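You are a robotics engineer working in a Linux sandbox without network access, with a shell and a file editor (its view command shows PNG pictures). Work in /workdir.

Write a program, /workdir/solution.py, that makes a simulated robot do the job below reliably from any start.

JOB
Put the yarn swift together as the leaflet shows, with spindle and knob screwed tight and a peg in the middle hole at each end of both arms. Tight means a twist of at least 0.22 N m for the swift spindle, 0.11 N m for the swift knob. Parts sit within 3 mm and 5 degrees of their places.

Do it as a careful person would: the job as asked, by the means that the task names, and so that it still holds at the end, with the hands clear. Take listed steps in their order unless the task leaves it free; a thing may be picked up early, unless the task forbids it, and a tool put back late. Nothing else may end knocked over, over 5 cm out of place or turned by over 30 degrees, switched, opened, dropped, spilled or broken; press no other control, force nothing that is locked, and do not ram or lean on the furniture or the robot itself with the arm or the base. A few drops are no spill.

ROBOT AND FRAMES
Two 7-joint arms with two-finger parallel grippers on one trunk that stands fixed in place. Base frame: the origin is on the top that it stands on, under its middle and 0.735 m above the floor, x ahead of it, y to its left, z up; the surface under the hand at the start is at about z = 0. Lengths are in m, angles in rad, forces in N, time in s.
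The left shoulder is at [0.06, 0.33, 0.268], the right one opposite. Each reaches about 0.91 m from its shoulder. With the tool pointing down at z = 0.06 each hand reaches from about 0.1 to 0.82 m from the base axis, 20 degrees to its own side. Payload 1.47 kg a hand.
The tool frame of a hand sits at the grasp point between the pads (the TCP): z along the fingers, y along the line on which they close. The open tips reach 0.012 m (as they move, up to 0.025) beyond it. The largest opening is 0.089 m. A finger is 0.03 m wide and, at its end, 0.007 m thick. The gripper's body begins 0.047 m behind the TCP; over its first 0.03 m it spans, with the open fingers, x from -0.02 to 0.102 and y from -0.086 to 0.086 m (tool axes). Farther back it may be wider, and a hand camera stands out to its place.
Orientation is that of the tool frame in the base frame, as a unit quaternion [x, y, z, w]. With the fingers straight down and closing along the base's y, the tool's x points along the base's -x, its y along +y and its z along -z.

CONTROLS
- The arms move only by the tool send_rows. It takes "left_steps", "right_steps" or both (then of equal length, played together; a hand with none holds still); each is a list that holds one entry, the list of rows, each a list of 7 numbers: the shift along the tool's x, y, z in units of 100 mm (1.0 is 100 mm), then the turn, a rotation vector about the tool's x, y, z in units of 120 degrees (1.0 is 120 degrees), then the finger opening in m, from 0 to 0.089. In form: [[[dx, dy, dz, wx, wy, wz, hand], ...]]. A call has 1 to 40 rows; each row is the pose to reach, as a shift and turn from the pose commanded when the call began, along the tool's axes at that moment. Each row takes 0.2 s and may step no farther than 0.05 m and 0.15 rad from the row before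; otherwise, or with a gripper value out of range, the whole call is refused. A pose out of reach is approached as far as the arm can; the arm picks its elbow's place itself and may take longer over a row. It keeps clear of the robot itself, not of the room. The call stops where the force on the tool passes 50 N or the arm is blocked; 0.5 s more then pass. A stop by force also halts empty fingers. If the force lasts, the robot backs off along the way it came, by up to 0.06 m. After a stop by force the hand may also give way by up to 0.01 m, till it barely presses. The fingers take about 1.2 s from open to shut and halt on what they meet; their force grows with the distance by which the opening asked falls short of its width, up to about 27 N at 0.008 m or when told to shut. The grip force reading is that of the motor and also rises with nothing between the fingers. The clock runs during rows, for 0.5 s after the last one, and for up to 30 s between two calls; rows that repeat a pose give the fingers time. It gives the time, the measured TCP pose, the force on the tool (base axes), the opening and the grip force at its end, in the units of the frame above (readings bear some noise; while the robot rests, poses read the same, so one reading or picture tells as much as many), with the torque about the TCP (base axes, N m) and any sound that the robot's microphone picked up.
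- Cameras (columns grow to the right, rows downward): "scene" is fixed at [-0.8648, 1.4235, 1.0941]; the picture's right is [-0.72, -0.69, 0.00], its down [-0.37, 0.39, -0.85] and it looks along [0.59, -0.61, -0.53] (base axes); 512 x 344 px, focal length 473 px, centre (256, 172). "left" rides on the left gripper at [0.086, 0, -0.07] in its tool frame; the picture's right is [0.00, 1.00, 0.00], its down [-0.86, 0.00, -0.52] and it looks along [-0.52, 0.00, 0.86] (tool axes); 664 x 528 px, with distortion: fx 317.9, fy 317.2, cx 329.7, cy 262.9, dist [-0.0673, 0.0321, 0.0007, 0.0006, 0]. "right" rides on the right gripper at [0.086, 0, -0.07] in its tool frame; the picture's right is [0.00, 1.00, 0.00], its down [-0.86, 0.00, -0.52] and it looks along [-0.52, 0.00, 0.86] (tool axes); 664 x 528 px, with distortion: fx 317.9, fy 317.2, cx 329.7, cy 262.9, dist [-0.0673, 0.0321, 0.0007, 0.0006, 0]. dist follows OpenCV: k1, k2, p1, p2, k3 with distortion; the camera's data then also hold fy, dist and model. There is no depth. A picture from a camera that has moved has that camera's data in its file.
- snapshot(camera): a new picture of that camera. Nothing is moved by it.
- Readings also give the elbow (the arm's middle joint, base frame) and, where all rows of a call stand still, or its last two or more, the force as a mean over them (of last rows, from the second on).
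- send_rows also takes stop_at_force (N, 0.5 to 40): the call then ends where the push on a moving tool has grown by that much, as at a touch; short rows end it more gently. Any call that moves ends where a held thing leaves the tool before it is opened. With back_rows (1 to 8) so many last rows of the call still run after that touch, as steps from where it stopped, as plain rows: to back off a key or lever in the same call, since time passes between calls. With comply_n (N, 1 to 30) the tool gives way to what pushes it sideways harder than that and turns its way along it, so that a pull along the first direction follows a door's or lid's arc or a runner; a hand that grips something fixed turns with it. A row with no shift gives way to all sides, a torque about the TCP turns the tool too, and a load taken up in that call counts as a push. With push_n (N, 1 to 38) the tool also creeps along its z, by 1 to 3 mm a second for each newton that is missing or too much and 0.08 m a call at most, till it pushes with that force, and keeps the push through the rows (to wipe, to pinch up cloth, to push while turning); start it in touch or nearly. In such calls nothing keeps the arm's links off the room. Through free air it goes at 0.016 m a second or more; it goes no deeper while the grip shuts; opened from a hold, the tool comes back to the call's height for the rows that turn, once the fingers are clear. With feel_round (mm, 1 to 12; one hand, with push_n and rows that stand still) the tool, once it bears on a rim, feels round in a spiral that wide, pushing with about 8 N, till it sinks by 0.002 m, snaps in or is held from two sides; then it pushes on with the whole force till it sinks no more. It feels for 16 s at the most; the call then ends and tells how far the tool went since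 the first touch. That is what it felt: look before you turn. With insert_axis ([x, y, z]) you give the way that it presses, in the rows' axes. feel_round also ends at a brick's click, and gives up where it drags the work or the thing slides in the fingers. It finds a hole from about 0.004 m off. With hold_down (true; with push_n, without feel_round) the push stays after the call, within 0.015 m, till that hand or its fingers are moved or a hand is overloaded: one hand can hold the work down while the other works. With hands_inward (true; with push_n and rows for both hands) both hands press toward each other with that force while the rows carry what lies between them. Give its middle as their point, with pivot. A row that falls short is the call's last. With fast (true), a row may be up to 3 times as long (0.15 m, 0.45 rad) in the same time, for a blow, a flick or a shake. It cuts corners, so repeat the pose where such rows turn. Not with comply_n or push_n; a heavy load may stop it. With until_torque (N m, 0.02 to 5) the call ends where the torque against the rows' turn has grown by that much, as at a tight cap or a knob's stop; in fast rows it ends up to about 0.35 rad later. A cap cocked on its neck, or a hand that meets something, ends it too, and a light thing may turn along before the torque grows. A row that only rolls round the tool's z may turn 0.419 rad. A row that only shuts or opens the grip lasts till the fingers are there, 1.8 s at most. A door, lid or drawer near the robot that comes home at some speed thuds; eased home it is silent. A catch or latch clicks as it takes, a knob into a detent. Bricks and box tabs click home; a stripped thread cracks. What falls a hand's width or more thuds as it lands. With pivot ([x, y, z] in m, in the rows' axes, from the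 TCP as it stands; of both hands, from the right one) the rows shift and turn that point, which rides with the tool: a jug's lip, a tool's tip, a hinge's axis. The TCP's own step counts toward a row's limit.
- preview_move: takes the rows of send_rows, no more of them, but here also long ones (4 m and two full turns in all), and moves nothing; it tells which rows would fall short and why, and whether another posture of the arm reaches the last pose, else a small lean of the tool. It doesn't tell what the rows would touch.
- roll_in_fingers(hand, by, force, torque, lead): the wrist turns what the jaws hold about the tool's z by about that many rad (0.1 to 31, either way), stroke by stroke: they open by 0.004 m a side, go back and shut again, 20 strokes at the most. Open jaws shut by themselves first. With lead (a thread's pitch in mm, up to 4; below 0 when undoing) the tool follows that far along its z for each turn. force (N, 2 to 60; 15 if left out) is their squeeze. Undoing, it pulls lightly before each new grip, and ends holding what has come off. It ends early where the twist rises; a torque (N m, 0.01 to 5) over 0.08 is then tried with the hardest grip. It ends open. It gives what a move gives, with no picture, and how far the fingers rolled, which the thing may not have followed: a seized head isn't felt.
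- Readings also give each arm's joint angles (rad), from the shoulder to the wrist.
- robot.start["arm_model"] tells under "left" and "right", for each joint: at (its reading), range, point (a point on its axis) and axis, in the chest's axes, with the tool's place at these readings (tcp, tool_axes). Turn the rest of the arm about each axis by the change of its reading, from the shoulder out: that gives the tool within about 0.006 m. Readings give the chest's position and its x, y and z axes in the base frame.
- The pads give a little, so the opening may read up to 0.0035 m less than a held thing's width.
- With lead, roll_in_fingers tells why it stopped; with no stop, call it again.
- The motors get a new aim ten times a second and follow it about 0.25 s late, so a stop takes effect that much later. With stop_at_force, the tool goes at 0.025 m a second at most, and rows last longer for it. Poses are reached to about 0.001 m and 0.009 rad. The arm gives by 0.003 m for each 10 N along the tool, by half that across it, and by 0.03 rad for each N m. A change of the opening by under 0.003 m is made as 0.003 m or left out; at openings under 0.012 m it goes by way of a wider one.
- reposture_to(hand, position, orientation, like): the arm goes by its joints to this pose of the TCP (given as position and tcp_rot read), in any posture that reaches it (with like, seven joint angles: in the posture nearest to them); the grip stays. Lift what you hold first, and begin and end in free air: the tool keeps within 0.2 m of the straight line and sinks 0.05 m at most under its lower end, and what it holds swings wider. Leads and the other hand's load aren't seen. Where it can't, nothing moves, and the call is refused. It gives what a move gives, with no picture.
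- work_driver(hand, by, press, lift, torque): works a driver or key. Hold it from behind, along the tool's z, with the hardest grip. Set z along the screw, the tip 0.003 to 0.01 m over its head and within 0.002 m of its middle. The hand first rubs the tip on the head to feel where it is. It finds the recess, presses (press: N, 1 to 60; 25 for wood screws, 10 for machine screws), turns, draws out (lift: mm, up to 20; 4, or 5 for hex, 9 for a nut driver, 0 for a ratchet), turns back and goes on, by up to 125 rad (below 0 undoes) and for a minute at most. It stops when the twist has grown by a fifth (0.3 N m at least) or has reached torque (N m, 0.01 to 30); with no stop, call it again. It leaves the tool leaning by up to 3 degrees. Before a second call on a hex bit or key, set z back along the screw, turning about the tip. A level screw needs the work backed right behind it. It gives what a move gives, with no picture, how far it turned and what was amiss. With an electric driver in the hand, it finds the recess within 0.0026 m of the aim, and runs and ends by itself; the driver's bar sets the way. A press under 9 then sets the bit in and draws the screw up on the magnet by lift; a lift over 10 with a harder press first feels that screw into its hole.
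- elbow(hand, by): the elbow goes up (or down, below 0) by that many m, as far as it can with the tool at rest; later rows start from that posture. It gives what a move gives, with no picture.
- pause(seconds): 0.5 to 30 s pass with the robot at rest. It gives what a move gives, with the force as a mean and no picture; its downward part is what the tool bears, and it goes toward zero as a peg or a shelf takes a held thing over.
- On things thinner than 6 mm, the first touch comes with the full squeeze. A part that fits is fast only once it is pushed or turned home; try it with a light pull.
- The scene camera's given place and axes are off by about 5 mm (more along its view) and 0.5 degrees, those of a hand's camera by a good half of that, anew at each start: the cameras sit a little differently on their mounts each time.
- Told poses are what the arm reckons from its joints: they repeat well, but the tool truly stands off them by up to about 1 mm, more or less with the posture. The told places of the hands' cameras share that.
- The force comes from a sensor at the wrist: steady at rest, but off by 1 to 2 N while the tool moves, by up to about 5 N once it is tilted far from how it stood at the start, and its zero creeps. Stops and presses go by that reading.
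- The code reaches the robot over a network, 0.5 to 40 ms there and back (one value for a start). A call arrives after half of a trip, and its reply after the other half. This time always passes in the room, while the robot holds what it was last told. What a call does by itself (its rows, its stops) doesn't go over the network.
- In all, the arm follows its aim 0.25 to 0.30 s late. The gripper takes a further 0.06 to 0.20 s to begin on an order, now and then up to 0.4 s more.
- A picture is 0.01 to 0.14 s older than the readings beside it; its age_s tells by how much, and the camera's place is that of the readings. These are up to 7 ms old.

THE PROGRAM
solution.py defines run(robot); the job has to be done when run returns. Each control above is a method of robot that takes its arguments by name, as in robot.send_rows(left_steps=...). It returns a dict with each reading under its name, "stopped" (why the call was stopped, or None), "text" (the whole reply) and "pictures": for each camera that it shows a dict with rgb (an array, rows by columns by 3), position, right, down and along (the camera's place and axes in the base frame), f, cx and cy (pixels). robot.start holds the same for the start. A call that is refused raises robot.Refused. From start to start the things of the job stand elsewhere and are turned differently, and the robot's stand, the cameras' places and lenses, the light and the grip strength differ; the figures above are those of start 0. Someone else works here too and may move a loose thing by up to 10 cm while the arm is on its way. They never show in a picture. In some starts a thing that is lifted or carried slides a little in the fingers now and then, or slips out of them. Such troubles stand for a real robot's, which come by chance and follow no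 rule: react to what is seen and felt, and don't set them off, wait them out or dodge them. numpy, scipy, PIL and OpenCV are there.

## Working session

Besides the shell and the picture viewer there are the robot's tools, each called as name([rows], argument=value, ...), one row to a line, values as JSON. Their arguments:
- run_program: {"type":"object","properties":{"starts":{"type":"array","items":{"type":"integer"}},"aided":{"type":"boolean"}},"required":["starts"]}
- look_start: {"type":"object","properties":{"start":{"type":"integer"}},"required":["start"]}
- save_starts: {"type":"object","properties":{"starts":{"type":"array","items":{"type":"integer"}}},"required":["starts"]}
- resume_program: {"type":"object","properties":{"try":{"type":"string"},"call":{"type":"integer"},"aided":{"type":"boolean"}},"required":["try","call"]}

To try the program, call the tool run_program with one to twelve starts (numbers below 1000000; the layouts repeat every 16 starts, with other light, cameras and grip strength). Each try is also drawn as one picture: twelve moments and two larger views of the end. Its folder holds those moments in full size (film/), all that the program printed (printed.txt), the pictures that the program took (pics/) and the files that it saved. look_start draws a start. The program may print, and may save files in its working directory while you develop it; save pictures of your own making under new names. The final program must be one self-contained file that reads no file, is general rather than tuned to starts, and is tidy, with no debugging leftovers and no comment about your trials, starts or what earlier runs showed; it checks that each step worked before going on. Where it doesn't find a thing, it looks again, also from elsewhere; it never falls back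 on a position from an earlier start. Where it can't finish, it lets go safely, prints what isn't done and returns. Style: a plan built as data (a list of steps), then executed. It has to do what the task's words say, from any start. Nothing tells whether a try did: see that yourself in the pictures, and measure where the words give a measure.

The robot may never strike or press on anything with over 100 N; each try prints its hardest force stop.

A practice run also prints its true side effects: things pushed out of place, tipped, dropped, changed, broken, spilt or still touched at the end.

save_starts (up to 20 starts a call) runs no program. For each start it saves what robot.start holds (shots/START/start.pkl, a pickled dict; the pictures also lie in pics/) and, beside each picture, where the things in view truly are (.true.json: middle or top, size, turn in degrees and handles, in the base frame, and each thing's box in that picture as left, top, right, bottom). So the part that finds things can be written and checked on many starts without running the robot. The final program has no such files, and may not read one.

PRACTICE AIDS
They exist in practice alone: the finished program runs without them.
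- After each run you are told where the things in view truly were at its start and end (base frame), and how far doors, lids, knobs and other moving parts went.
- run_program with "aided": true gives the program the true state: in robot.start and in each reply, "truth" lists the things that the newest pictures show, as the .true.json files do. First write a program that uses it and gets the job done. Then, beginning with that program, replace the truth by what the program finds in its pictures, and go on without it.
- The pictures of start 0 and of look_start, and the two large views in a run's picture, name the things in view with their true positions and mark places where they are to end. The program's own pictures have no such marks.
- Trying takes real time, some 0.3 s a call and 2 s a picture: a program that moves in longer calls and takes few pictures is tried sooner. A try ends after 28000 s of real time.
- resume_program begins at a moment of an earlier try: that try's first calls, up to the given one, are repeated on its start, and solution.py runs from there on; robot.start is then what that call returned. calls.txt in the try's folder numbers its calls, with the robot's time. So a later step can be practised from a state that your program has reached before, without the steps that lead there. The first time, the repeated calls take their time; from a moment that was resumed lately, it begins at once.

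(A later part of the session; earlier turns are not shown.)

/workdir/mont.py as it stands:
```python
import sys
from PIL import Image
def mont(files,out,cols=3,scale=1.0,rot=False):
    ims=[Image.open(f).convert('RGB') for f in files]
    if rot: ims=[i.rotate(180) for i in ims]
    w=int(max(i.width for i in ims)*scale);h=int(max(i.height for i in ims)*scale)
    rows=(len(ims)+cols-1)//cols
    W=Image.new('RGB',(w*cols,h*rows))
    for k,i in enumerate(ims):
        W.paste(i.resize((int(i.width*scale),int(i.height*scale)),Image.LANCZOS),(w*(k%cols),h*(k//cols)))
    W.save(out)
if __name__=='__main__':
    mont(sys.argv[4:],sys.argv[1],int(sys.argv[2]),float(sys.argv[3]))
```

run_program(starts=[0])

```text
start 0: the program ran to its end; ended at 102 s after 83 calls; force stops 0; side effects: none; picture: runs/003_start0/film.png
truly, at the start (base frame, m): upper swift foot middle [0.28, 0.614, 0.019], turned -106.0 degrees; bearing ring middle [0.094, 0.521, 0.004], turned 94.0 degrees; bearing ring middle [0.038, 0.538, 0.004], turned -152.0 degrees; swift arm middle [0.394, 0.492, 0.018], turned -84.0 degrees; swift arm middle [0.405, -0.045, 0.018], turned -90.0 degrees; swift peg middle [0.29, -0.06, 0.062], turned -90.0 degrees; swift peg middle [0.29, -0.108, 0.062], turned -90.0 degrees; swift peg middle [0.29, -0.156, 0.062], turned -90.0 degrees; swift peg middle [0.29, -0.204, 0.062], turned -90.0 degrees; swift spindle middle [0.211, 0.286, 0.026], turned -87.0 degrees; swift knob middle [0.232, -0.086, 0.021], turned -77.0 degrees; yarn swift leaflet middle [0.569, 0.268, 0.133], turned -90.0 degrees; lower swift foot middle [0.29, 0.2, 0.02], turned -90.0 degrees; green work board middle [0.29, 0.2, 0.014], turned -90.0 degrees
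truly, at the end (base frame, m): upper swift foot middle [0.28, 0.614, 0.019], turned -106.0 degrees; bearing ring middle [0.094, 0.521, 0.004], turned 94.0 degrees; bearing ring middle [0.038, 0.538, 0.004], turned -152.0 degrees; swift arm middle [0.394, 0.492, 0.018], turned -84.0 degrees; swift arm middle [0.405, -0.045, 0.018], turned -90.0 degrees; swift peg middle [0.29, -0.06, 0.062], turned -90.0 degrees; swift peg middle [0.29, -0.108, 0.062], turned -90.0 degrees; swift peg middle [0.29, -0.156, 0.062], turned -90.0 degrees; swift peg middle [0.29, -0.204, 0.062], turned -90.0 degrees; swift spindle middle [0.214, 0.285, 0.026], turned -25.0 degrees; swift knob middle [0.232, -0.086, 0.021], turned -77.0 degrees; lower swift foot middle [0.29, 0.2, 0.02], turned -90.0 degrees; green work board middle [0.29, 0.2, 0.014], turned -90.0 degrees; yarn swift leaflet middle [0.644, 0.275, 0.133], turned -106.0 degrees
stopped in row 11 (left hand): the force on the tool changed by as much as was asked; the commanded pose now lies on the row's line, as far along as the tool got
0.07 [0.3501, 0.1197, 0.0276] 0.0699 [-0.1, 0.1, 1.2] 18.5
STOP stopped in row 9 (left hand): the force on the tool changed by as much as was asked; the commanded pose now lies on the row's line, as far along as the tool got
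0.05 [0.3497, 0.1196, 0.0319] 0.0499 [0.3, -0.3, 0.5] 23.7
time: 23.7
left_position: [0.3497, 0.1196, 0.0319]
left_tcp_rot: [-0.001, 1.0, 0.0, 0.001]
left_wrist_force: [0.3, -0.3, 0.5]
left_ft_torque: [0.05, 0.04, 0.01]
left_width: 0.0499
left_finger_force: 0.1
left_joint angles: [-0.948, -0.894, 1.663, 2.548, 1.215, 0.976, 2.93]
left_elbow: [-0.0319, 0.1111, 0.448]
right_position: [0.4005, -0.2492, 0.2999]
right_tcp_rot: [0.0, 1.0, 0.0, 0.0]
right_wrist_force: [0.2, 0.1, 0.0]
right_ft_torque: [-0.01, 0.02, 0.0]
right_width: 0.0888
right_finger_force: 0.0
right_joint angles: [0.407, -0.443, -0.141, 2.257, -0.063, 1.326, -2.848]
right_elbow: [-0.01, -0.3679, 0.555]
left joints allow a turn about the tool's z of: [6.283, -0.175]
chest position: [0.0001, 0.0001, 0.2679]
chest axes: [[1.0, 0.0, 0.0], [0.0, 1.0, 0.0], [0.0, 0.0, 1.0]]
stopped in row 9 (left hand): the force on the tool changed by as much as was asked; the commanded pose now lies on the row's line, as far along as the tool got
STOP stopped in row 8 (left hand): the force on the tool changed by as much as was asked; the commanded pose now lies on the row's line, as far along as the tool got
0.04 [0.3503, 0.1205, 0.0329] 0.04 [0.1, -0.2, 0.4] 28.6
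STOP stopped in row 7 (left hand): the force on the tool changed by as much as was asked; the commanded pose now lies on the row's line, as far along as the tool got
0.03 [0.3499, 0.1198, 0.034] 0.0299 [0.4, -0.1, 0.1] 33.4
STOP stopped in row 8 (left hand): the force on the tool changed by as much as was asked; the commanded pose now lies on the row's line, as far along as the tool got
0.02 [0.3503, 0.12, 0.0341] 0.02 [0.0, 0.0, 0.4] 38.0
STOP stopped in row 8 (left hand): the force on the tool changed by as much as was asked; the commanded pose now lies on the row's line, as far along as the tool got
0.01 [0.35, 0.1197, 0.0341] 0.0099 [0.2, 0.0, 0.4] 42.6
STOP stopped in row 8 (left hand): the force on the tool changed by as much as was asked; the commanded pose now lies on the row's line, as far along as the tool got
0.0 [0.3498, 0.1207, 0.0334] 0.0 [0.1, -0.5, 0.5] 47.3
```

```bash
cd /workdir; head -12 runs/003_start0/printed.txt | cut -c1-1500; ls runs/003_start0 runs/003_start0/pics | head -20
```

```text
PV right [0.059, 0.249, 0.02] {'stopped': None, 'text': "right hand would fall short: row 4 (row 4: the arm would meet the robot's body; short by 0.081 m and 0.0 rad; no clear posture reaches the last pose from here)", 'right hand would fall short': "row 4 (row 4: the arm would meet the robot's body; short by 0.081 m and 0.0 rad; no clear posture reaches the last pose from here)", 'pictures': {}}
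PV right [0.3, 0.1, 0.02] {'stopped': None, 'text': 'every row is in reach', 'every row is in reach': '', 'pictures': {}}
PV left [0.038, 0.538, 0.02] {'stopped': None, 'text': 'every row is in reach', 'every row is in reach': '', 'pictures': {}}
PV left [0.094, 0.521, 0.02] {'stopped': None, 'text': 'every row is in reach', 'every row is in reach': '', 'pictures': {}}
PV left [0.094, 0.521, 0.02] {'stopped': None, 'text': "left hand would fall short: row 6, 7 (row 6: the arm would meet the robot's body; short by 0.047 m and 0.401 rad; another posture of the arm reaches the last pose)", 'left hand would fall short': "row 6, 7 (row 6: the arm would meet the robot's body; short by 0.047 m and 0.401 rad; another posture of the arm reaches the last pose)", 'pictures': {}}
STOP stopped in row 14 (left hand): the force on the tool changed by as much as was asked; the commanded pose now lies on the row's line, as far along as the tool got
0.089 [0.3497, 0.1205, 0.0211] 0.0888 [0.3, 0.0, 0.0] 13.1
STOP stopped in row 11 (left hand): the force on the tool changed by as much as was asked; the commanded pose now lies on the row's line, as far along as the tool got
0.07 [0.3501, 0.1197, 0.0276] 0.0699 [-0.1, 0.1, 1.2] 18.5
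STOP stopped in row 9 (left hand): the force on the tool changed by as much as was asked; the commanded pose now lies on the row's line, as far along as the tool got
0.05 [0.3497, 0.1196, 0.0319] 0.0499 [0.3, -0.3, 0.5] 23.7
time: 23.7
runs/003_start0:
calls.txt
film
film.png
pics
printed.txt
shots_a.pkl
solution.py

runs/003_start0/pics:
000_left.json
000_left.png
000_right.json
000_right.png
000_scene.json
000_scene.png
014_left.json
014_left.png
030_left.json
030_left.png
```

View /workdir/runs/003_start0/film.png

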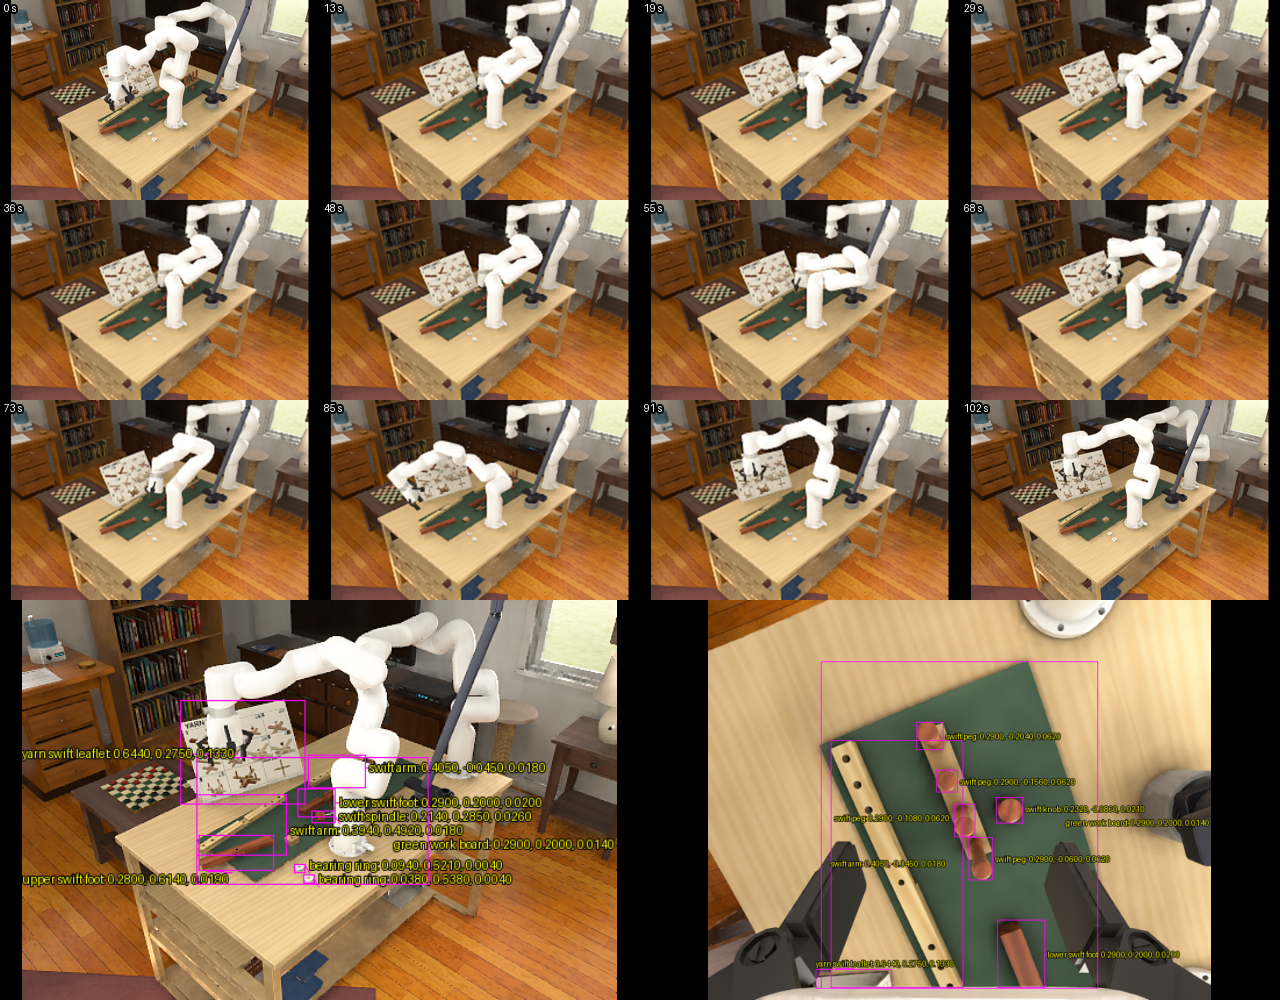

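```bash
cd /workdir; python3 -c "
import pickle,numpy as np
from PIL import Image
from mont import mont
S=pickle.load(open('runs/003_start0/shots_a.pkl','rb'))
fs=[]
for i,s in enumerate(S):
    Image.fromarray(s[2]['rgb']).save(f'pics/s{i}.png'); print(i,s[0],np.round(s[3],4),np.round(s[5],4),s[2]['age_s'])
mont([f'pics/s{i}.png' for i in (1,2,3,7,8,12,13,14,15,18,20,22)],'pics/a.png',4,0.75)
"
```

```text
0 finger0.089 [0.35   0.1198 0.045 ] [0.35  0.12  0.045] 0.115
1 finger0.03 [0.3502 0.1198 0.0448] [0.35  0.12  0.045] 0.091
2 finger0 [0.3495 0.1196 0.0449] [0.35  0.12  0.045] 0.106
3 foot [0.2928 0.1992 0.0923] [0.2932 0.2    0.0919] 0.094
4 foot [0.2926 0.2005 0.0919] [0.2922 0.2023 0.0919] 0.122
5 foot [0.2908 0.1963 0.0915] [0.2922 0.1977 0.0919] 0.108
6 foot [0.2878 0.1966 0.0917] [0.2899 0.1968 0.0919] 0.109
7 foot [0.3008 0.1638 0.0905] [0.3159 0.1734 0.0907] 0.119
8 foot [0.3234 0.1828 0.0907] [0.3271 0.2    0.0907] 0.119
9 foot [0.2273 0.2295 0.2113] [0.2208 0.2    0.2117] 0.099
10 foot [0.2979 0.1952 0.2239] [0.299  0.2    0.2239] 0.093
11 foot [0.2952 0.2687 0.2117] [0.2649 0.2645 0.2117] 0.091
12 spindle [0.2579 0.3289 0.1266] [0.2047 0.3023 0.1271] 0.105
13 spindle [0.2531 0.2743 0.0716] [0.2245 0.2513 0.0717] 0.12
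14 spindle [0.2684 0.2896 0.0793] [0.2318 0.2717 0.0793] 0.122
15 arm [0.5452 0.3995 0.0718] [0.4312 0.492  0.0727] 0.119
16 arm [0.5013 0.4201 0.2259] [0.383  0.492  0.2258] 0.122
17 arm [0.4797 0.3863 0.1704] [0.3783 0.4516 0.1709] 0.115
18 ufoot [0.4901 0.6006 0.0824] [0.2935 0.6486 0.0827] 0.098
19 ring [0.223  0.5443 0.1519] [0.0783 0.4806 0.1519] 0.122
20 ring [0.2822 0.5989 0.053 ] [0.1075 0.5557 0.0537] 0.091
21 pegs [ 0.2469 -0.1302  0.2041] [ 0.2466 -0.13    0.2039] 0.097
22 pegs [ 0.2097 -0.1304  0.1503] [ 0.2089 -0.13    0.1504] 0.095
23 pegs [ 0.2547 -0.1552  0.2042] [ 0.2542 -0.1545  0.2039] 0.096
24 pegs [ 0.2951 -0.1188  0.2397] [ 0.2943 -0.119   0.2391] 0.087
```

View /workdir/pics/a.png

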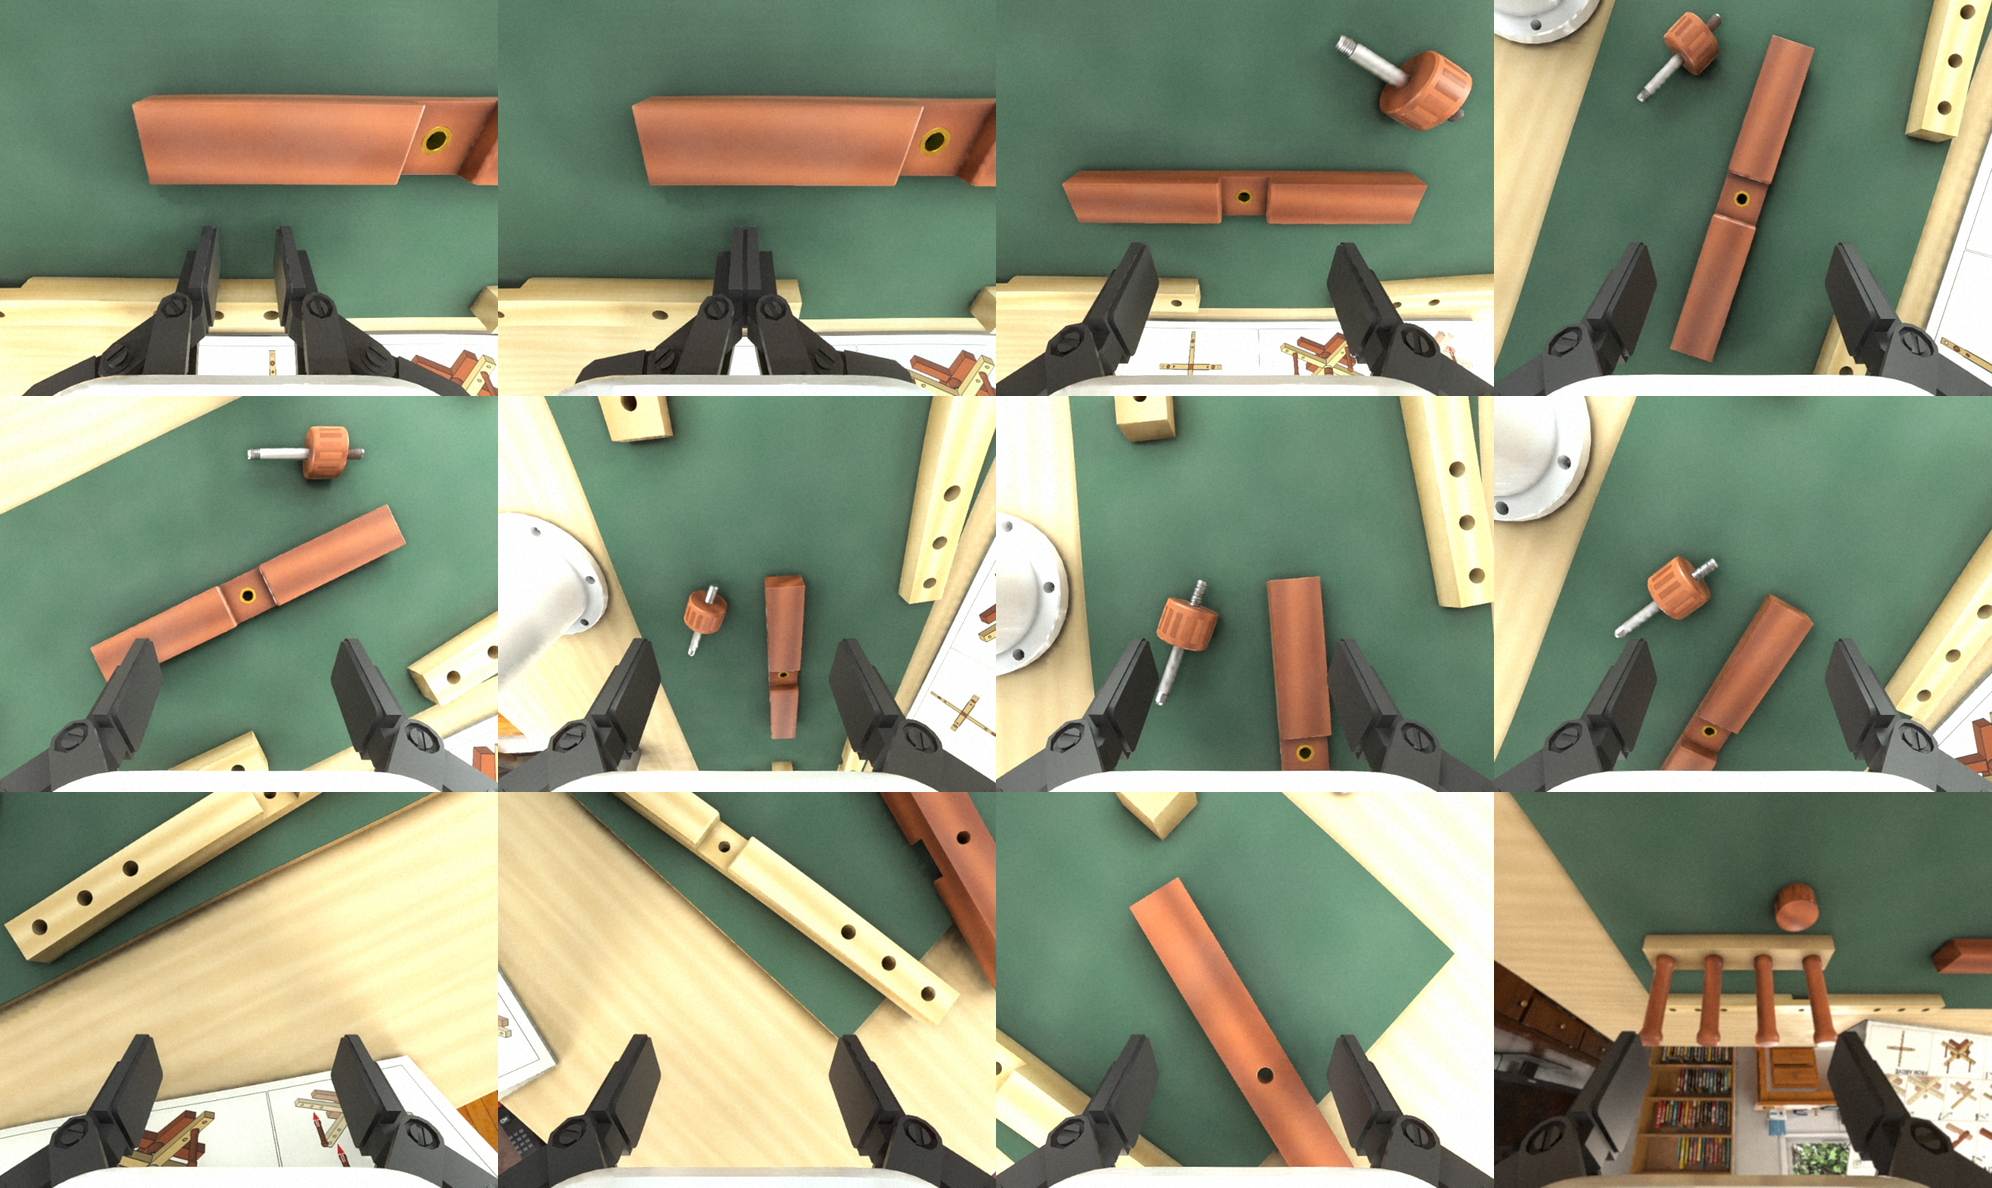

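```bash
cd /workdir; cat > lib1.py <<'E'
import math, pickle
import numpy as np
from scipy.spatial.transform import Rotation as Rot
DOWN=np.diag([-1.,1,-1]); UP=np.array([0,0,1.])
def rv(v): return Rot.from_rotvec(v).as_matrix()
def Rz(a): return rv([0,0,a])
def Ry(a): return rv([0,a,0])
def Rx(a): return rv([a,0,0])
def wrap(a): return (a+np.pi)%(2*np.pi)-np.pi
def tool(yaw,pitch=0): return Rz(yaw)@Ry(pitch)@DOWN
def tips(w): return np.interp(w,[0,0.03,0.04,0.05,0.07,0.089],[0.025,0.025,0.024,0.0229,0.0186,0.0121])
class Arm:
    def __init__(s,w,side):
        s.world=w;s.robot=w.robot;s.side=side
        s.base=np.array([0.06,0.33 if side=='left' else -0.33,0]); s.open=0.089
    def read(s,rep):
        k=s.side
        if k+'_position' not in rep: return
        s.p=np.array(rep[k+'_position']);s.R=Rot.from_quat(rep[k+'_tcp_rot']).as_matrix()
        s.q=np.array(rep[k+'_joint angles']);s.width=rep[k+'_width'];s.force=np.array(rep[k+'_wrist_force']);s.torque=np.array(rep[k+'_ft_torque'])
    def polar(s,p,R,near=-np.pi):
        d=p-s.base; az=math.atan2(d[1],d[0])
        z=R[:,2]; ax=np.cross(-UP,z); n=np.linalg.norm(ax)
        sw=ax/n*math.atan2(n,-z[2]) if n>1e-9 else np.zeros(3)
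        F=rv(-sw)@R; yaw=math.atan2(-F[1,0],-F[0,0])
        phi=near+wrap(yaw-az-near)
        return np.array([math.hypot(d[0],d[1]),az,p[2],phi,*(Rz(-az)@sw)[:2]])
    def unpolar(s,c):
        A=Rz(c[1])
        return s.base+A@[c[0],0,c[2]], A@rv([c[4],c[5],0])@Rz(c[3])@DOWN
    def here(s):
        return s.polar(s.p,s.R,(s.q[6] if s.side=='left' else -s.q[6])-np.pi)
    def arc(s,c0,c1,step=0.045,turn=0.135):
        d=c1-c0
        n=max(1,math.ceil(np.linalg.norm([d[0],d[1]*max(c0[0],c1[0]),d[2]])/step),math.ceil((np.linalg.norm(d[4:])+abs(d[1]+d[3])+abs(d[1])*max(np.linalg.norm(c0[4:]),np.linalg.norm(c1[4:])))/turn))
        return [s.unpolar(c0+d*k/n) for k in range(1,n+1)]
    def line(s,a,b,step=0.045,turn=0.135):
        r=Rot.from_matrix(a[1].T@b[1]).as_rotvec(); d=b[0]-a[0]
        n=max(1,math.ceil(np.linalg.norm(d)/step),math.ceil(np.linalg.norm(r)/turn))
        return [(a[0]+d*k/n,a[1]@rv(r*k/n)) for k in range(1,n+1)]
    def rows(s,poses,w):
        out=[];last=np.zeros(3)
        for p,R in poses:
            r=Rot.from_matrix(s.R.T@R).as_rotvec(); n=np.linalg.norm(r)
            if n>1e-6:
                alts=[r*(1+k*2*np.pi/n) for k in (-2,-1,0,1)]
                r=min(alts,key=lambda a:np.linalg.norm(a-last))
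            last=r
            out.append([float(x) for x in (*(s.R.T@(p-s.p)/0.1),*(r/(2*np.pi/3)),w)])
        return out
    def play(s,poses,w=None,**kw):
        if w is not None: s.open=w
        for i in range(0,len(poses),22):
            rep=s.world.call('send_rows',**{s.side+'_steps':[s.rows(poses[i:i+22],s.open)]},**kw)
            if rep['stopped']: break
        return rep
    def play40(s,poses,w=None,**kw):
        if w is not None: s.open=w
        return s.world.call('send_rows',**{s.side+'_steps':[s.rows(poses,s.open)]},**kw)
    def go(s,p,R=None,w=None,step=0.045,hold=0,**kw):
        R=s.R if R is None else R
        P=s.line((s.p,s.R),(np.array(p,float),R),step); P+=[P[-1]]*hold
        return s.play(P,w,**kw)
    def settle(s,p,R,n=2):
        for _ in range(n):
            if np.linalg.norm(s.p-p)<0.0003 and np.linalg.norm(Rot.from_matrix(s.R.T@R).as_rotvec())<0.004: break
            s.go(p,R)
    def route(s,p,R,z,step=0.045,turn=0.135):
        c0=s.here();c1=s.polar(np.array(p,float),R)
        a=c0.copy();a[2]=max(z,c0[2]);b=c1.copy();b[2]=max(z,c1[2])
        P=s.arc(c0,a,step,turn) if a[2]-c0[2]>0.002 else []
        P+=s.arc(a,b,step,turn)
        if b[2]-c1[2]>0.002: P+=s.arc(b,c1,step,turn)
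        return P
    def travel(s,p,R,z=0.2,w=None):
        rep=s.play(s.route(p,R,z),w)
        e=np.linalg.norm(s.p-p)
        if e>0.004: print('SHORT',s.side,p,s.p,rep['text'][-300:])
        return rep
    def preview(s,p,R,z=0.2):
        return s.robot.preview_move(**{s.side+'_steps':[s.rows(s.route(p,R,z,0.1,0.35),s.open)]})['text']
    def grip(s,w):
        return s.play([(s.p,s.R)],w)
class World:
    def __init__(s,robot):
        s.robot=robot;s.L=Arm(s,'left');s.R=Arm(s,'right');s.shots=[];s.truth=None;s.read(robot.start)
    def read(s,rep):
        s.L.read(rep);s.R.read(rep)
        if rep.get('truth'): s.truth=rep['truth']
    def call(s,name,**kw):
        rep=getattr(s.robot,name)(**kw);s.read(rep);return rep
    def snap(s,arm,tag=''):
        rep=s.call('snapshot',camera=arm.side)
        s.shots.append(dict(tag=tag,side=arm.side,pic=rep['pictures'][arm.side],p=arm.p,R=arm.R,w=arm.width,truth=rep.get('truth')))
        return rep
    def save(s,name='shots.pkl'): pickle.dump(s.shots,open(name,'wb'))
def extra(rep):
    return ' | '.join(l for l in rep['text'].split('\n') if not l.startswith(('left_','right_','chest','time','left joints','right joints')))
E
cat lib1.py > solution.py; cat >> solution.py <<'E'
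def run(robot):
    W=World(robot);L=W.L;R=W.R
    R.travel([0.15,-0.65,0.3],tool(-1.3-1.57),0.3); print(R.p,R.q)
    L.travel([0.36,0.45,0.25],tool(0.38-np.pi),0.3); print(L.p,L.q)
    def short(t): return '+' if t.startswith('every') else ('b' if 'body' in t else 'x')
    for pitch in (0,0.25,0.5):
      for r in (0.09,0.11,0.13,0.15,0.17,0.19,0.21):
        o=''
        for phi in (np.pi,2.4,1.57,0.8,0.3):
            az=0.3
            if pitch and phi!=np.pi and phi!=2.4: continue
            p=L.base+[r*np.cos(az),r*np.sin(az),0.028]
            t=L.preview(p,tool(az-phi,-pitch),0.12);o+=short(t)
        print('own',pitch,r,o,t[:200])
    for r in (0.66,0.70,0.72,0.74):
        print(r,L.preview(L.base+[r*np.cos(-0.3),r*np.sin(-0.3),0.028],tool(-0.3-1.57),0.12))
    L.travel([0.1,0.65,0.3],tool(1.45-1.57),0.3); print(L.p,L.q)
    R.travel([0.35,0.0,0.25],tool(0.85-1.57),0.3); print(R.p,R.q)
    for p in ([0.059,0.249,0.027],[0.127,0.239,0.027],[0.159,0.334,0.036],[0.156,0.381,0.027],[0.185,0.288,0.03],[0.187,0.254,0.03],[0.211,0.286,0.04]):
        az=math.atan2(p[1]-0.33,p[0]-0.06)
        for pitch in (0,0.25,0.5):
            o=''
            for dy in (np.pi,np.pi-0.6,np.pi+0.6,1.57,-1.57):
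                t=R.preview(np.array(p),tool(az+dy,-pitch),0.12);o+=short(t)
                if dy==np.pi: t0=t
            print('other',p,pitch,o,t0[:220])
    for p in ([0.3,0.0,0.1],[0.302,0.001,0.1],[0.3025,0.0005,0.1005],[0.25,0.1,0.08]):
        Rm=tool(-1.0)
        for k in range(4):
            R.go(p,Rm); print(np.round((R.p-p)*1000,1),np.round(Rot.from_matrix(Rm.T@R.R).as_rotvec()*1000,1),R.force)
E
```

```text
(no output)
```

run_program(starts=[15])

```text
start 15: the program ran to its end; ended at 44 s after 195 calls; force stops 0; side effects: none; picture: runs/004_start15/film.png
truly, at the start (base frame, m): upper swift foot middle [0.354, 0.211, 0.02], turned -73.0 degrees; bearing ring middle [0.059, 0.249, 0.004], turned 169.0 degrees; bearing ring middle [0.24, 0.366, 0.013], turned 83.0 degrees; swift arm middle [0.455, 0.195, 0.018], turned -90.0 degrees; swift arm middle [0.455, -0.295, 0.018], turned -90.0 degrees; swift peg middle [0.34, -0.31, 0.062], turned -90.0 degrees; swift peg middle [0.34, -0.358, 0.062], turned -90.0 degrees; swift peg middle [0.34, -0.406, 0.062], turned -90.0 degrees; swift peg middle [0.34, -0.454, 0.062], turned -90.0 degrees; swift spindle middle [0.233, -0.01, 0.026], turned 3.0 degrees; swift knob middle [0.298, -0.361, 0.021], turned 79.0 degrees; yarn swift leaflet middle [0.608, -0.074, 0.133], turned -90.0 degrees; lower swift foot middle [0.34, -0.05, 0.02], turned -90.0 degrees; green work board middle [0.34, -0.05, 0.014], turned -90.0 degrees
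truly, at the end (base frame, m): upper swift foot middle [0.354, 0.211, 0.02], turned -73.0 degrees; bearing ring middle [0.059, 0.249, 0.004], turned 169.0 degrees; bearing ring middle [0.24, 0.366, 0.013], turned 83.0 degrees; swift arm middle [0.455, 0.195, 0.018], turned -90.0 degrees; swift arm middle [0.455, -0.295, 0.018], turned -90.0 degrees; swift peg middle [0.34, -0.358, 0.062], turned -90.0 degrees; swift spindle middle [0.233, -0.01, 0.026], turned 3.0 degrees; swift knob middle [0.298, -0.361, 0.021], turned 79.0 degrees; lower swift foot middle [0.34, -0.05, 0.02], turned -90.0 degrees; green work board middle [0.34, -0.05, 0.014], turned -90.0 degrees; yarn swift leaflet middle [0.608, -0.074, 0.133], turned -90.0 degrees
xx right hand would fall short: row 7, 8, 9 (row 7: the arm is stretched; short by 0.052 m and 0.209 rad; no clear posture reaches the last pose from here)
other [0.185, 0.288, 0.03] 0 xxxxx right hand would fall short: row 7, 8, 9 (row 7: the arm would meet the other arm; short by 0.011 m and 0.087 rad; no clear posture reaches the last pose from here; it does with the tool turned by [0.087, 0.244, 0.0] rad
other [0.185, 0.288, 0.03] 0.25 xxxxx right hand would fall short: row 9, 10 (row 9: the arm would meet the other arm; short by 0.04 m and 0.279 rad; another posture of the arm reaches the last pose)
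other [0.185, 0.288, 0.03] 0.5 +xxxx every row is in reach
other [0.187, 0.254, 0.03] 0 xxxxx right hand would fall short: row 9, 10 (row 9: the arm would meet the other arm; short by 0.039 m and 0.332 rad; no clear posture reaches the last pose from here; it does with the tool turned by [0.227, -0.14, 0.0] rad a
other [0.187, 0.254, 0.03] 0.25 xxxxx right hand would fall short: row 10 (row 10: the arm would meet the other arm; short by 0.014 m and 0.105 rad; another posture of the arm reaches the last pose)
other [0.187, 0.254, 0.03] 0.5 +++bx every row is in reach
other [0.211, 0.286, 0.04] 0 xxxxx right hand would fall short: row 8, 9 (row 8: the arm would meet the other arm; short by 0.042 m and 0.297 rad; no clear posture reaches the last pose from here; it does with the tool turned by [0.07, 0.244, 0.0] rad abo
other [0.211, 0.286, 0.04] 0.25 xxxxx right hand would fall short: row 9 (row 9: the arm would meet the other arm; short by 0.009 m and 0.07 rad; another posture of the arm reaches the last pose)
other [0.211, 0.286, 0.04] 0.5 +++bx every row is in reach
[ 0.1  0.1 -0.1] [-1.8  1.  -2.9] [-0.1  0.2  0. ]
[ 0.4 -0.2  0. ] [-1.8  1.  -2.9] [0.  0.1 0.1]
[-0.6  0.2  0.2] [-1.8  1.  -2.9] [-0.2  0.   0.1]
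[ 0.6 -0.2  0. ] [-1.8  1.   6. ] [0.  0.  0.1]
[-0.1  0.2 -0.2] [ 3.5 -1.9 -1.1] [-0.1 -0.2  0.2]
[-0.3  0.  -0.1] [ 1.8 -1.  -1.1] [-0.1  0.1  0.1]
[-0.3  0.1 -0.1] [ 1.8 -1.  -1.1] [-0.1  0.   0.1]
[ 0.8 -0.4  0.4] [-1.8  1.   1.6] [-0.2 -0.2 -0.1]
[0.1 0.1 0.4] [-1.8  1.   1.6] [-0.2  0.1  0.1]
[-0.9  0.4  0.2] [-1.8  1.   1.6] [-0.1  0.1  0.3]
[ 0.1  0.2 -0.7] [-1.8  1.   1.6] [-0.1 -0.1  0.2]
[-0.1 -0.6  0.4] [ 5.3 -2.9  1.6] [0.  0.2 0.1]
[ 0.3 -0.1 -0.1] [ 3.5 -1.9 -1.1] [ 0.1 -0.3  0.3]
[-0.2  0.   0.3] [ 1.   1.8 -2.9] [-0.2  0.   0.1]
[-0.2  0.   0.3] [ 1.   1.8 -2.9] [-0.1 -0.1  0.1]
[-0.2  0.   0.3] [ 1.   1.8 -2.9] [-0.1 -0.1  0.2]
```

```bash
cd /workdir; cut -c1-230 runs/004*/printed.txt | head -52
```

```text
[ 0.1498 -0.6495  0.3   ] [-0.517 -0.63  -0.592  2.288 -0.339  1.412 -1.227]
[0.3602 0.4505 0.2505] [-0.414 -0.513  0.03   2.452  0.012  1.208 -0.016]
own 0 0.09 bbbbb left hand would fall short: row 7, 8, 9 (row 7: the arm would meet the robot's body; short by 0.01 m and 0.105 rad; no clear posture reaches the last pose from here)
own 0 0.11 bxbbx left hand would fall short: row 8, 9 (row 8: joint 4, 7 at its end (1 is at the shoulder); short by 0.026 m and 0.279 rad; no clear posture reaches the last pose from here)
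own 0 0.13 xxbxb left hand would fall short: row 8, 9 (row 8: the arm would meet the robot's body; short by 0.018 m and 0.227 rad; no clear posture reaches the last pose from here; it does with the tool turned by [-0.
own 0 0.15 xxbxb left hand would fall short: row 8, 9 (row 8: the arm would meet the robot's body; short by 0.017 m and 0.227 rad; no clear posture reaches the last pose from here; it does with the tool turned by [-0.
own 0 0.17 xxxxb left hand would fall short: row 8, 9 (row 8: the arm would meet the robot's body; short by 0.007 m and 0.105 rad; no clear posture reaches the last pose from here; it does with the tool turned by [-0.
own 0 0.19 ++++b left hand would fall short: row 9 (row 9: the arm would meet the robot's body; short by 0.056 m and 0.0 rad; another posture of the arm reaches the last pose)
own 0 0.21 +++++ every row is in reach
own 0.25 0.09 bb left hand would fall short: row 3, 4 (row 3: the arm would meet the robot's body; short by 0.025 m and 0.07 rad; no clear posture reaches the last pose from here)
own 0.25 0.11 +b left hand would fall short: row 3, 4 (row 3: the arm would meet the robot's body; short by 0.005 m and 0.017 rad; no clear posture reaches the last pose from here)
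own 0.25 0.13 ++ every row is in reach
own 0.25 0.15 ++ every row is in reach
own 0.25 0.17 ++ every row is in reach
own 0.25 0.19 ++ every row is in reach
own 0.25 0.21 ++ every row is in reach
own 0.5 0.09 +b left hand would fall short: row 4, 5 (row 4: the arm would meet the robot's body; short by 0.027 m and 0.087 rad; no clear posture reaches the last pose from here)
own 0.5 0.11 +b left hand would fall short: row 4, 5 (row 4: the arm would meet the robot's body; short by 0.008 m and 0.017 rad; no clear posture reaches the last pose from here)
own 0.5 0.13 ++ every row is in reach
own 0.5 0.15 ++ every row is in reach
own 0.5 0.17 ++ every row is in reach
own 0.5 0.19 ++ every row is in reach
own 0.5 0.21 ++ every row is in reach
0.66 every row is in reach
0.7 every row is in reach
0.72 every row is in reach
0.74 left hand would fall short: row 7, 8 (row 7: the arm is stretched; short by 0.035 m and 0.052 rad; no clear posture reaches the last pose from here; it does with the tool turned by [0.244, -0.471, 0.0] rad about the base axes
[0.0997 0.6497 0.3002] [-1.274 -0.546 -0.14   2.332 -0.068  1.349  1.646]
[3.497e-01 3.000e-04 2.491e-01] [ 0.565 -0.113  0.274  2.098  0.033  1.157 -1.592]
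other [0.059, 0.249, 0.027] 0 xxxxx right hand would fall short: row 5, 6, 7, 8 (row 5: the arm would meet the other arm; short by 0.018 m and 0.087 rad; no clear posture reaches the last pose from here)
other [0.059, 0.249, 0.027] 0.25 xxxxx right hand would fall short: row 6, 7, 8, 9 (row 6: the arm would meet the other arm; short by 0.011 m and 0.052 rad; no clear posture reaches the last pose from here; it does with the tool t
other [0.059, 0.249, 0.027] 0.5 bxbxx right hand would fall short: row 11 (row 11: the arm would meet the robot's body; short by 0.07 m and 0.0 rad; no clear posture reaches the last pose from here; it does with the tool turned by
other [0.127, 0.239, 0.027] 0 xxxxx right hand would fall short: row 9, 10, 11 (row 9: the arm would meet the other arm; short by 0.041 m and 0.367 rad; no clear posture reaches the last pose from here; it does with the tool turne
other [0.127, 0.239, 0.027] 0.25 xxxxx right hand would fall short: row 11, 12 (row 11: the arm would meet the other arm; short by 0.03 m and 0.262 rad; another posture of the arm reaches the last pose)
other [0.127, 0.239, 0.027] 0.5 ++bxx every row is in reach
other [0.159, 0.334, 0.036] 0 xxxxx right hand would fall short: row 6, 7, 8 (row 6: the arm would meet the other arm; short by 0.043 m and 0.227 rad; no clear posture reaches the last pose from here; it does with the tool turned 
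other [0.159, 0.334, 0.036] 0.25 xxxxx right hand would fall short: row 7, 8, 9 (row 7: the arm would meet the other arm; short by 0.026 m and 0.14 rad; no clear posture reaches the last pose from here; it does with the tool turne
other [0.159, 0.334, 0.036] 0.5 xxxxx right hand would fall short: row 9, 10, 11 (row 9: the arm would meet the other arm; short by 0.017 m and 0.087 rad; another posture of the arm reaches the last pose)
other [0.156, 0.381, 0.027] 0 xxxxx right hand would fall short: row 4, 5, 6, 7 (row 4: the arm would meet the other arm; short by 0.006 m and 0.035 rad; no clear posture reaches the last pose from here)
other [0.156, 0.381, 0.027] 0.25 xxxxx right hand would fall short: row 5, 6, 7, 8 (row 5: the arm would meet the other arm; short by 0.02 m and 0.087 rad; no clear posture reaches the last pose from here; it does with the tool tu
other [0.156, 0.381, 0.027] 0.5 xxxxx right hand would fall short: row 7, 8, 9 (row 7: the arm is stretched; short by 0.052 m and 0.209 rad; no clear posture reaches the last pose from here)
other [0.185, 0.288, 0.03] 0 xxxxx right hand would fall short: row 7, 8, 9 (row 7: the arm would meet the other arm; short by 0.011 m and 0.087 rad; no clear posture reaches the last pose from here; it does with the tool turned b
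other [0.185, 0.288, 0.03] 0.25 xxxxx right hand would fall short: row 9, 10 (row 9: the arm would meet the other arm; short by 0.04 m and 0.279 rad; another posture of the arm reaches the last pose)
other [0.185, 0.288, 0.03] 0.5 +xxxx every row is in reach
other [0.187, 0.254, 0.03] 0 xxxxx right hand would fall short: row 9, 10 (row 9: the arm would meet the other arm; short by 0.039 m and 0.332 rad; no clear posture reaches the last pose from here; it does with the tool turned by 
other [0.187, 0.254, 0.03] 0.25 xxxxx right hand would fall short: row 10 (row 10: the arm would meet the other arm; short by 0.014 m and 0.105 rad; another posture of the arm reaches the last pose)
other [0.187, 0.254, 0.03] 0.5 +++bx every row is in reach
other [0.211, 0.286, 0.04] 0 xxxxx right hand would fall short: row 8, 9 (row 8: the arm would meet the other arm; short by 0.042 m and 0.297 rad; no clear posture reaches the last pose from here; it does with the tool turned by [
other [0.211, 0.286, 0.04] 0.25 xxxxx right hand would fall short: row 9 (row 9: the arm would meet the other arm; short by 0.009 m and 0.07 rad; another posture of the arm reaches the last pose)
other [0.211, 0.286, 0.04] 0.5 +++bx every row is in reach
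[ 0.1  0.1 -0.1] [-1.8  1.  -2.9] [-0.1  0.2  0. ]
[ 0.4 -0.2  0. ] [-1.8  1.  -2.9] [0.  0.1 0.1]
```

```bash
cd /workdir; python3 -c "
from PIL import Image
W=Image.new('RGB',(1500,1000))
for k,(f,b) in enumerate([('pics/s7.png',(280,215,380,315)),('pics/s8.png',(315,10,505,200)),('pics/s3.png',(445,20,655,230)),('pics/s18.png',(250,25,350,125)),('runs/002_start0/pics/038_left.png',(330,20,530,220)),('pics/s22.png',(180,100,460,380))]):
    W.paste(Image.open(f).crop(b).resize((500,500),Image.BICUBIC),(500*(k%3),500*(k//3)))
W.save('pics/a.png')"
```

```text
(no output)
```

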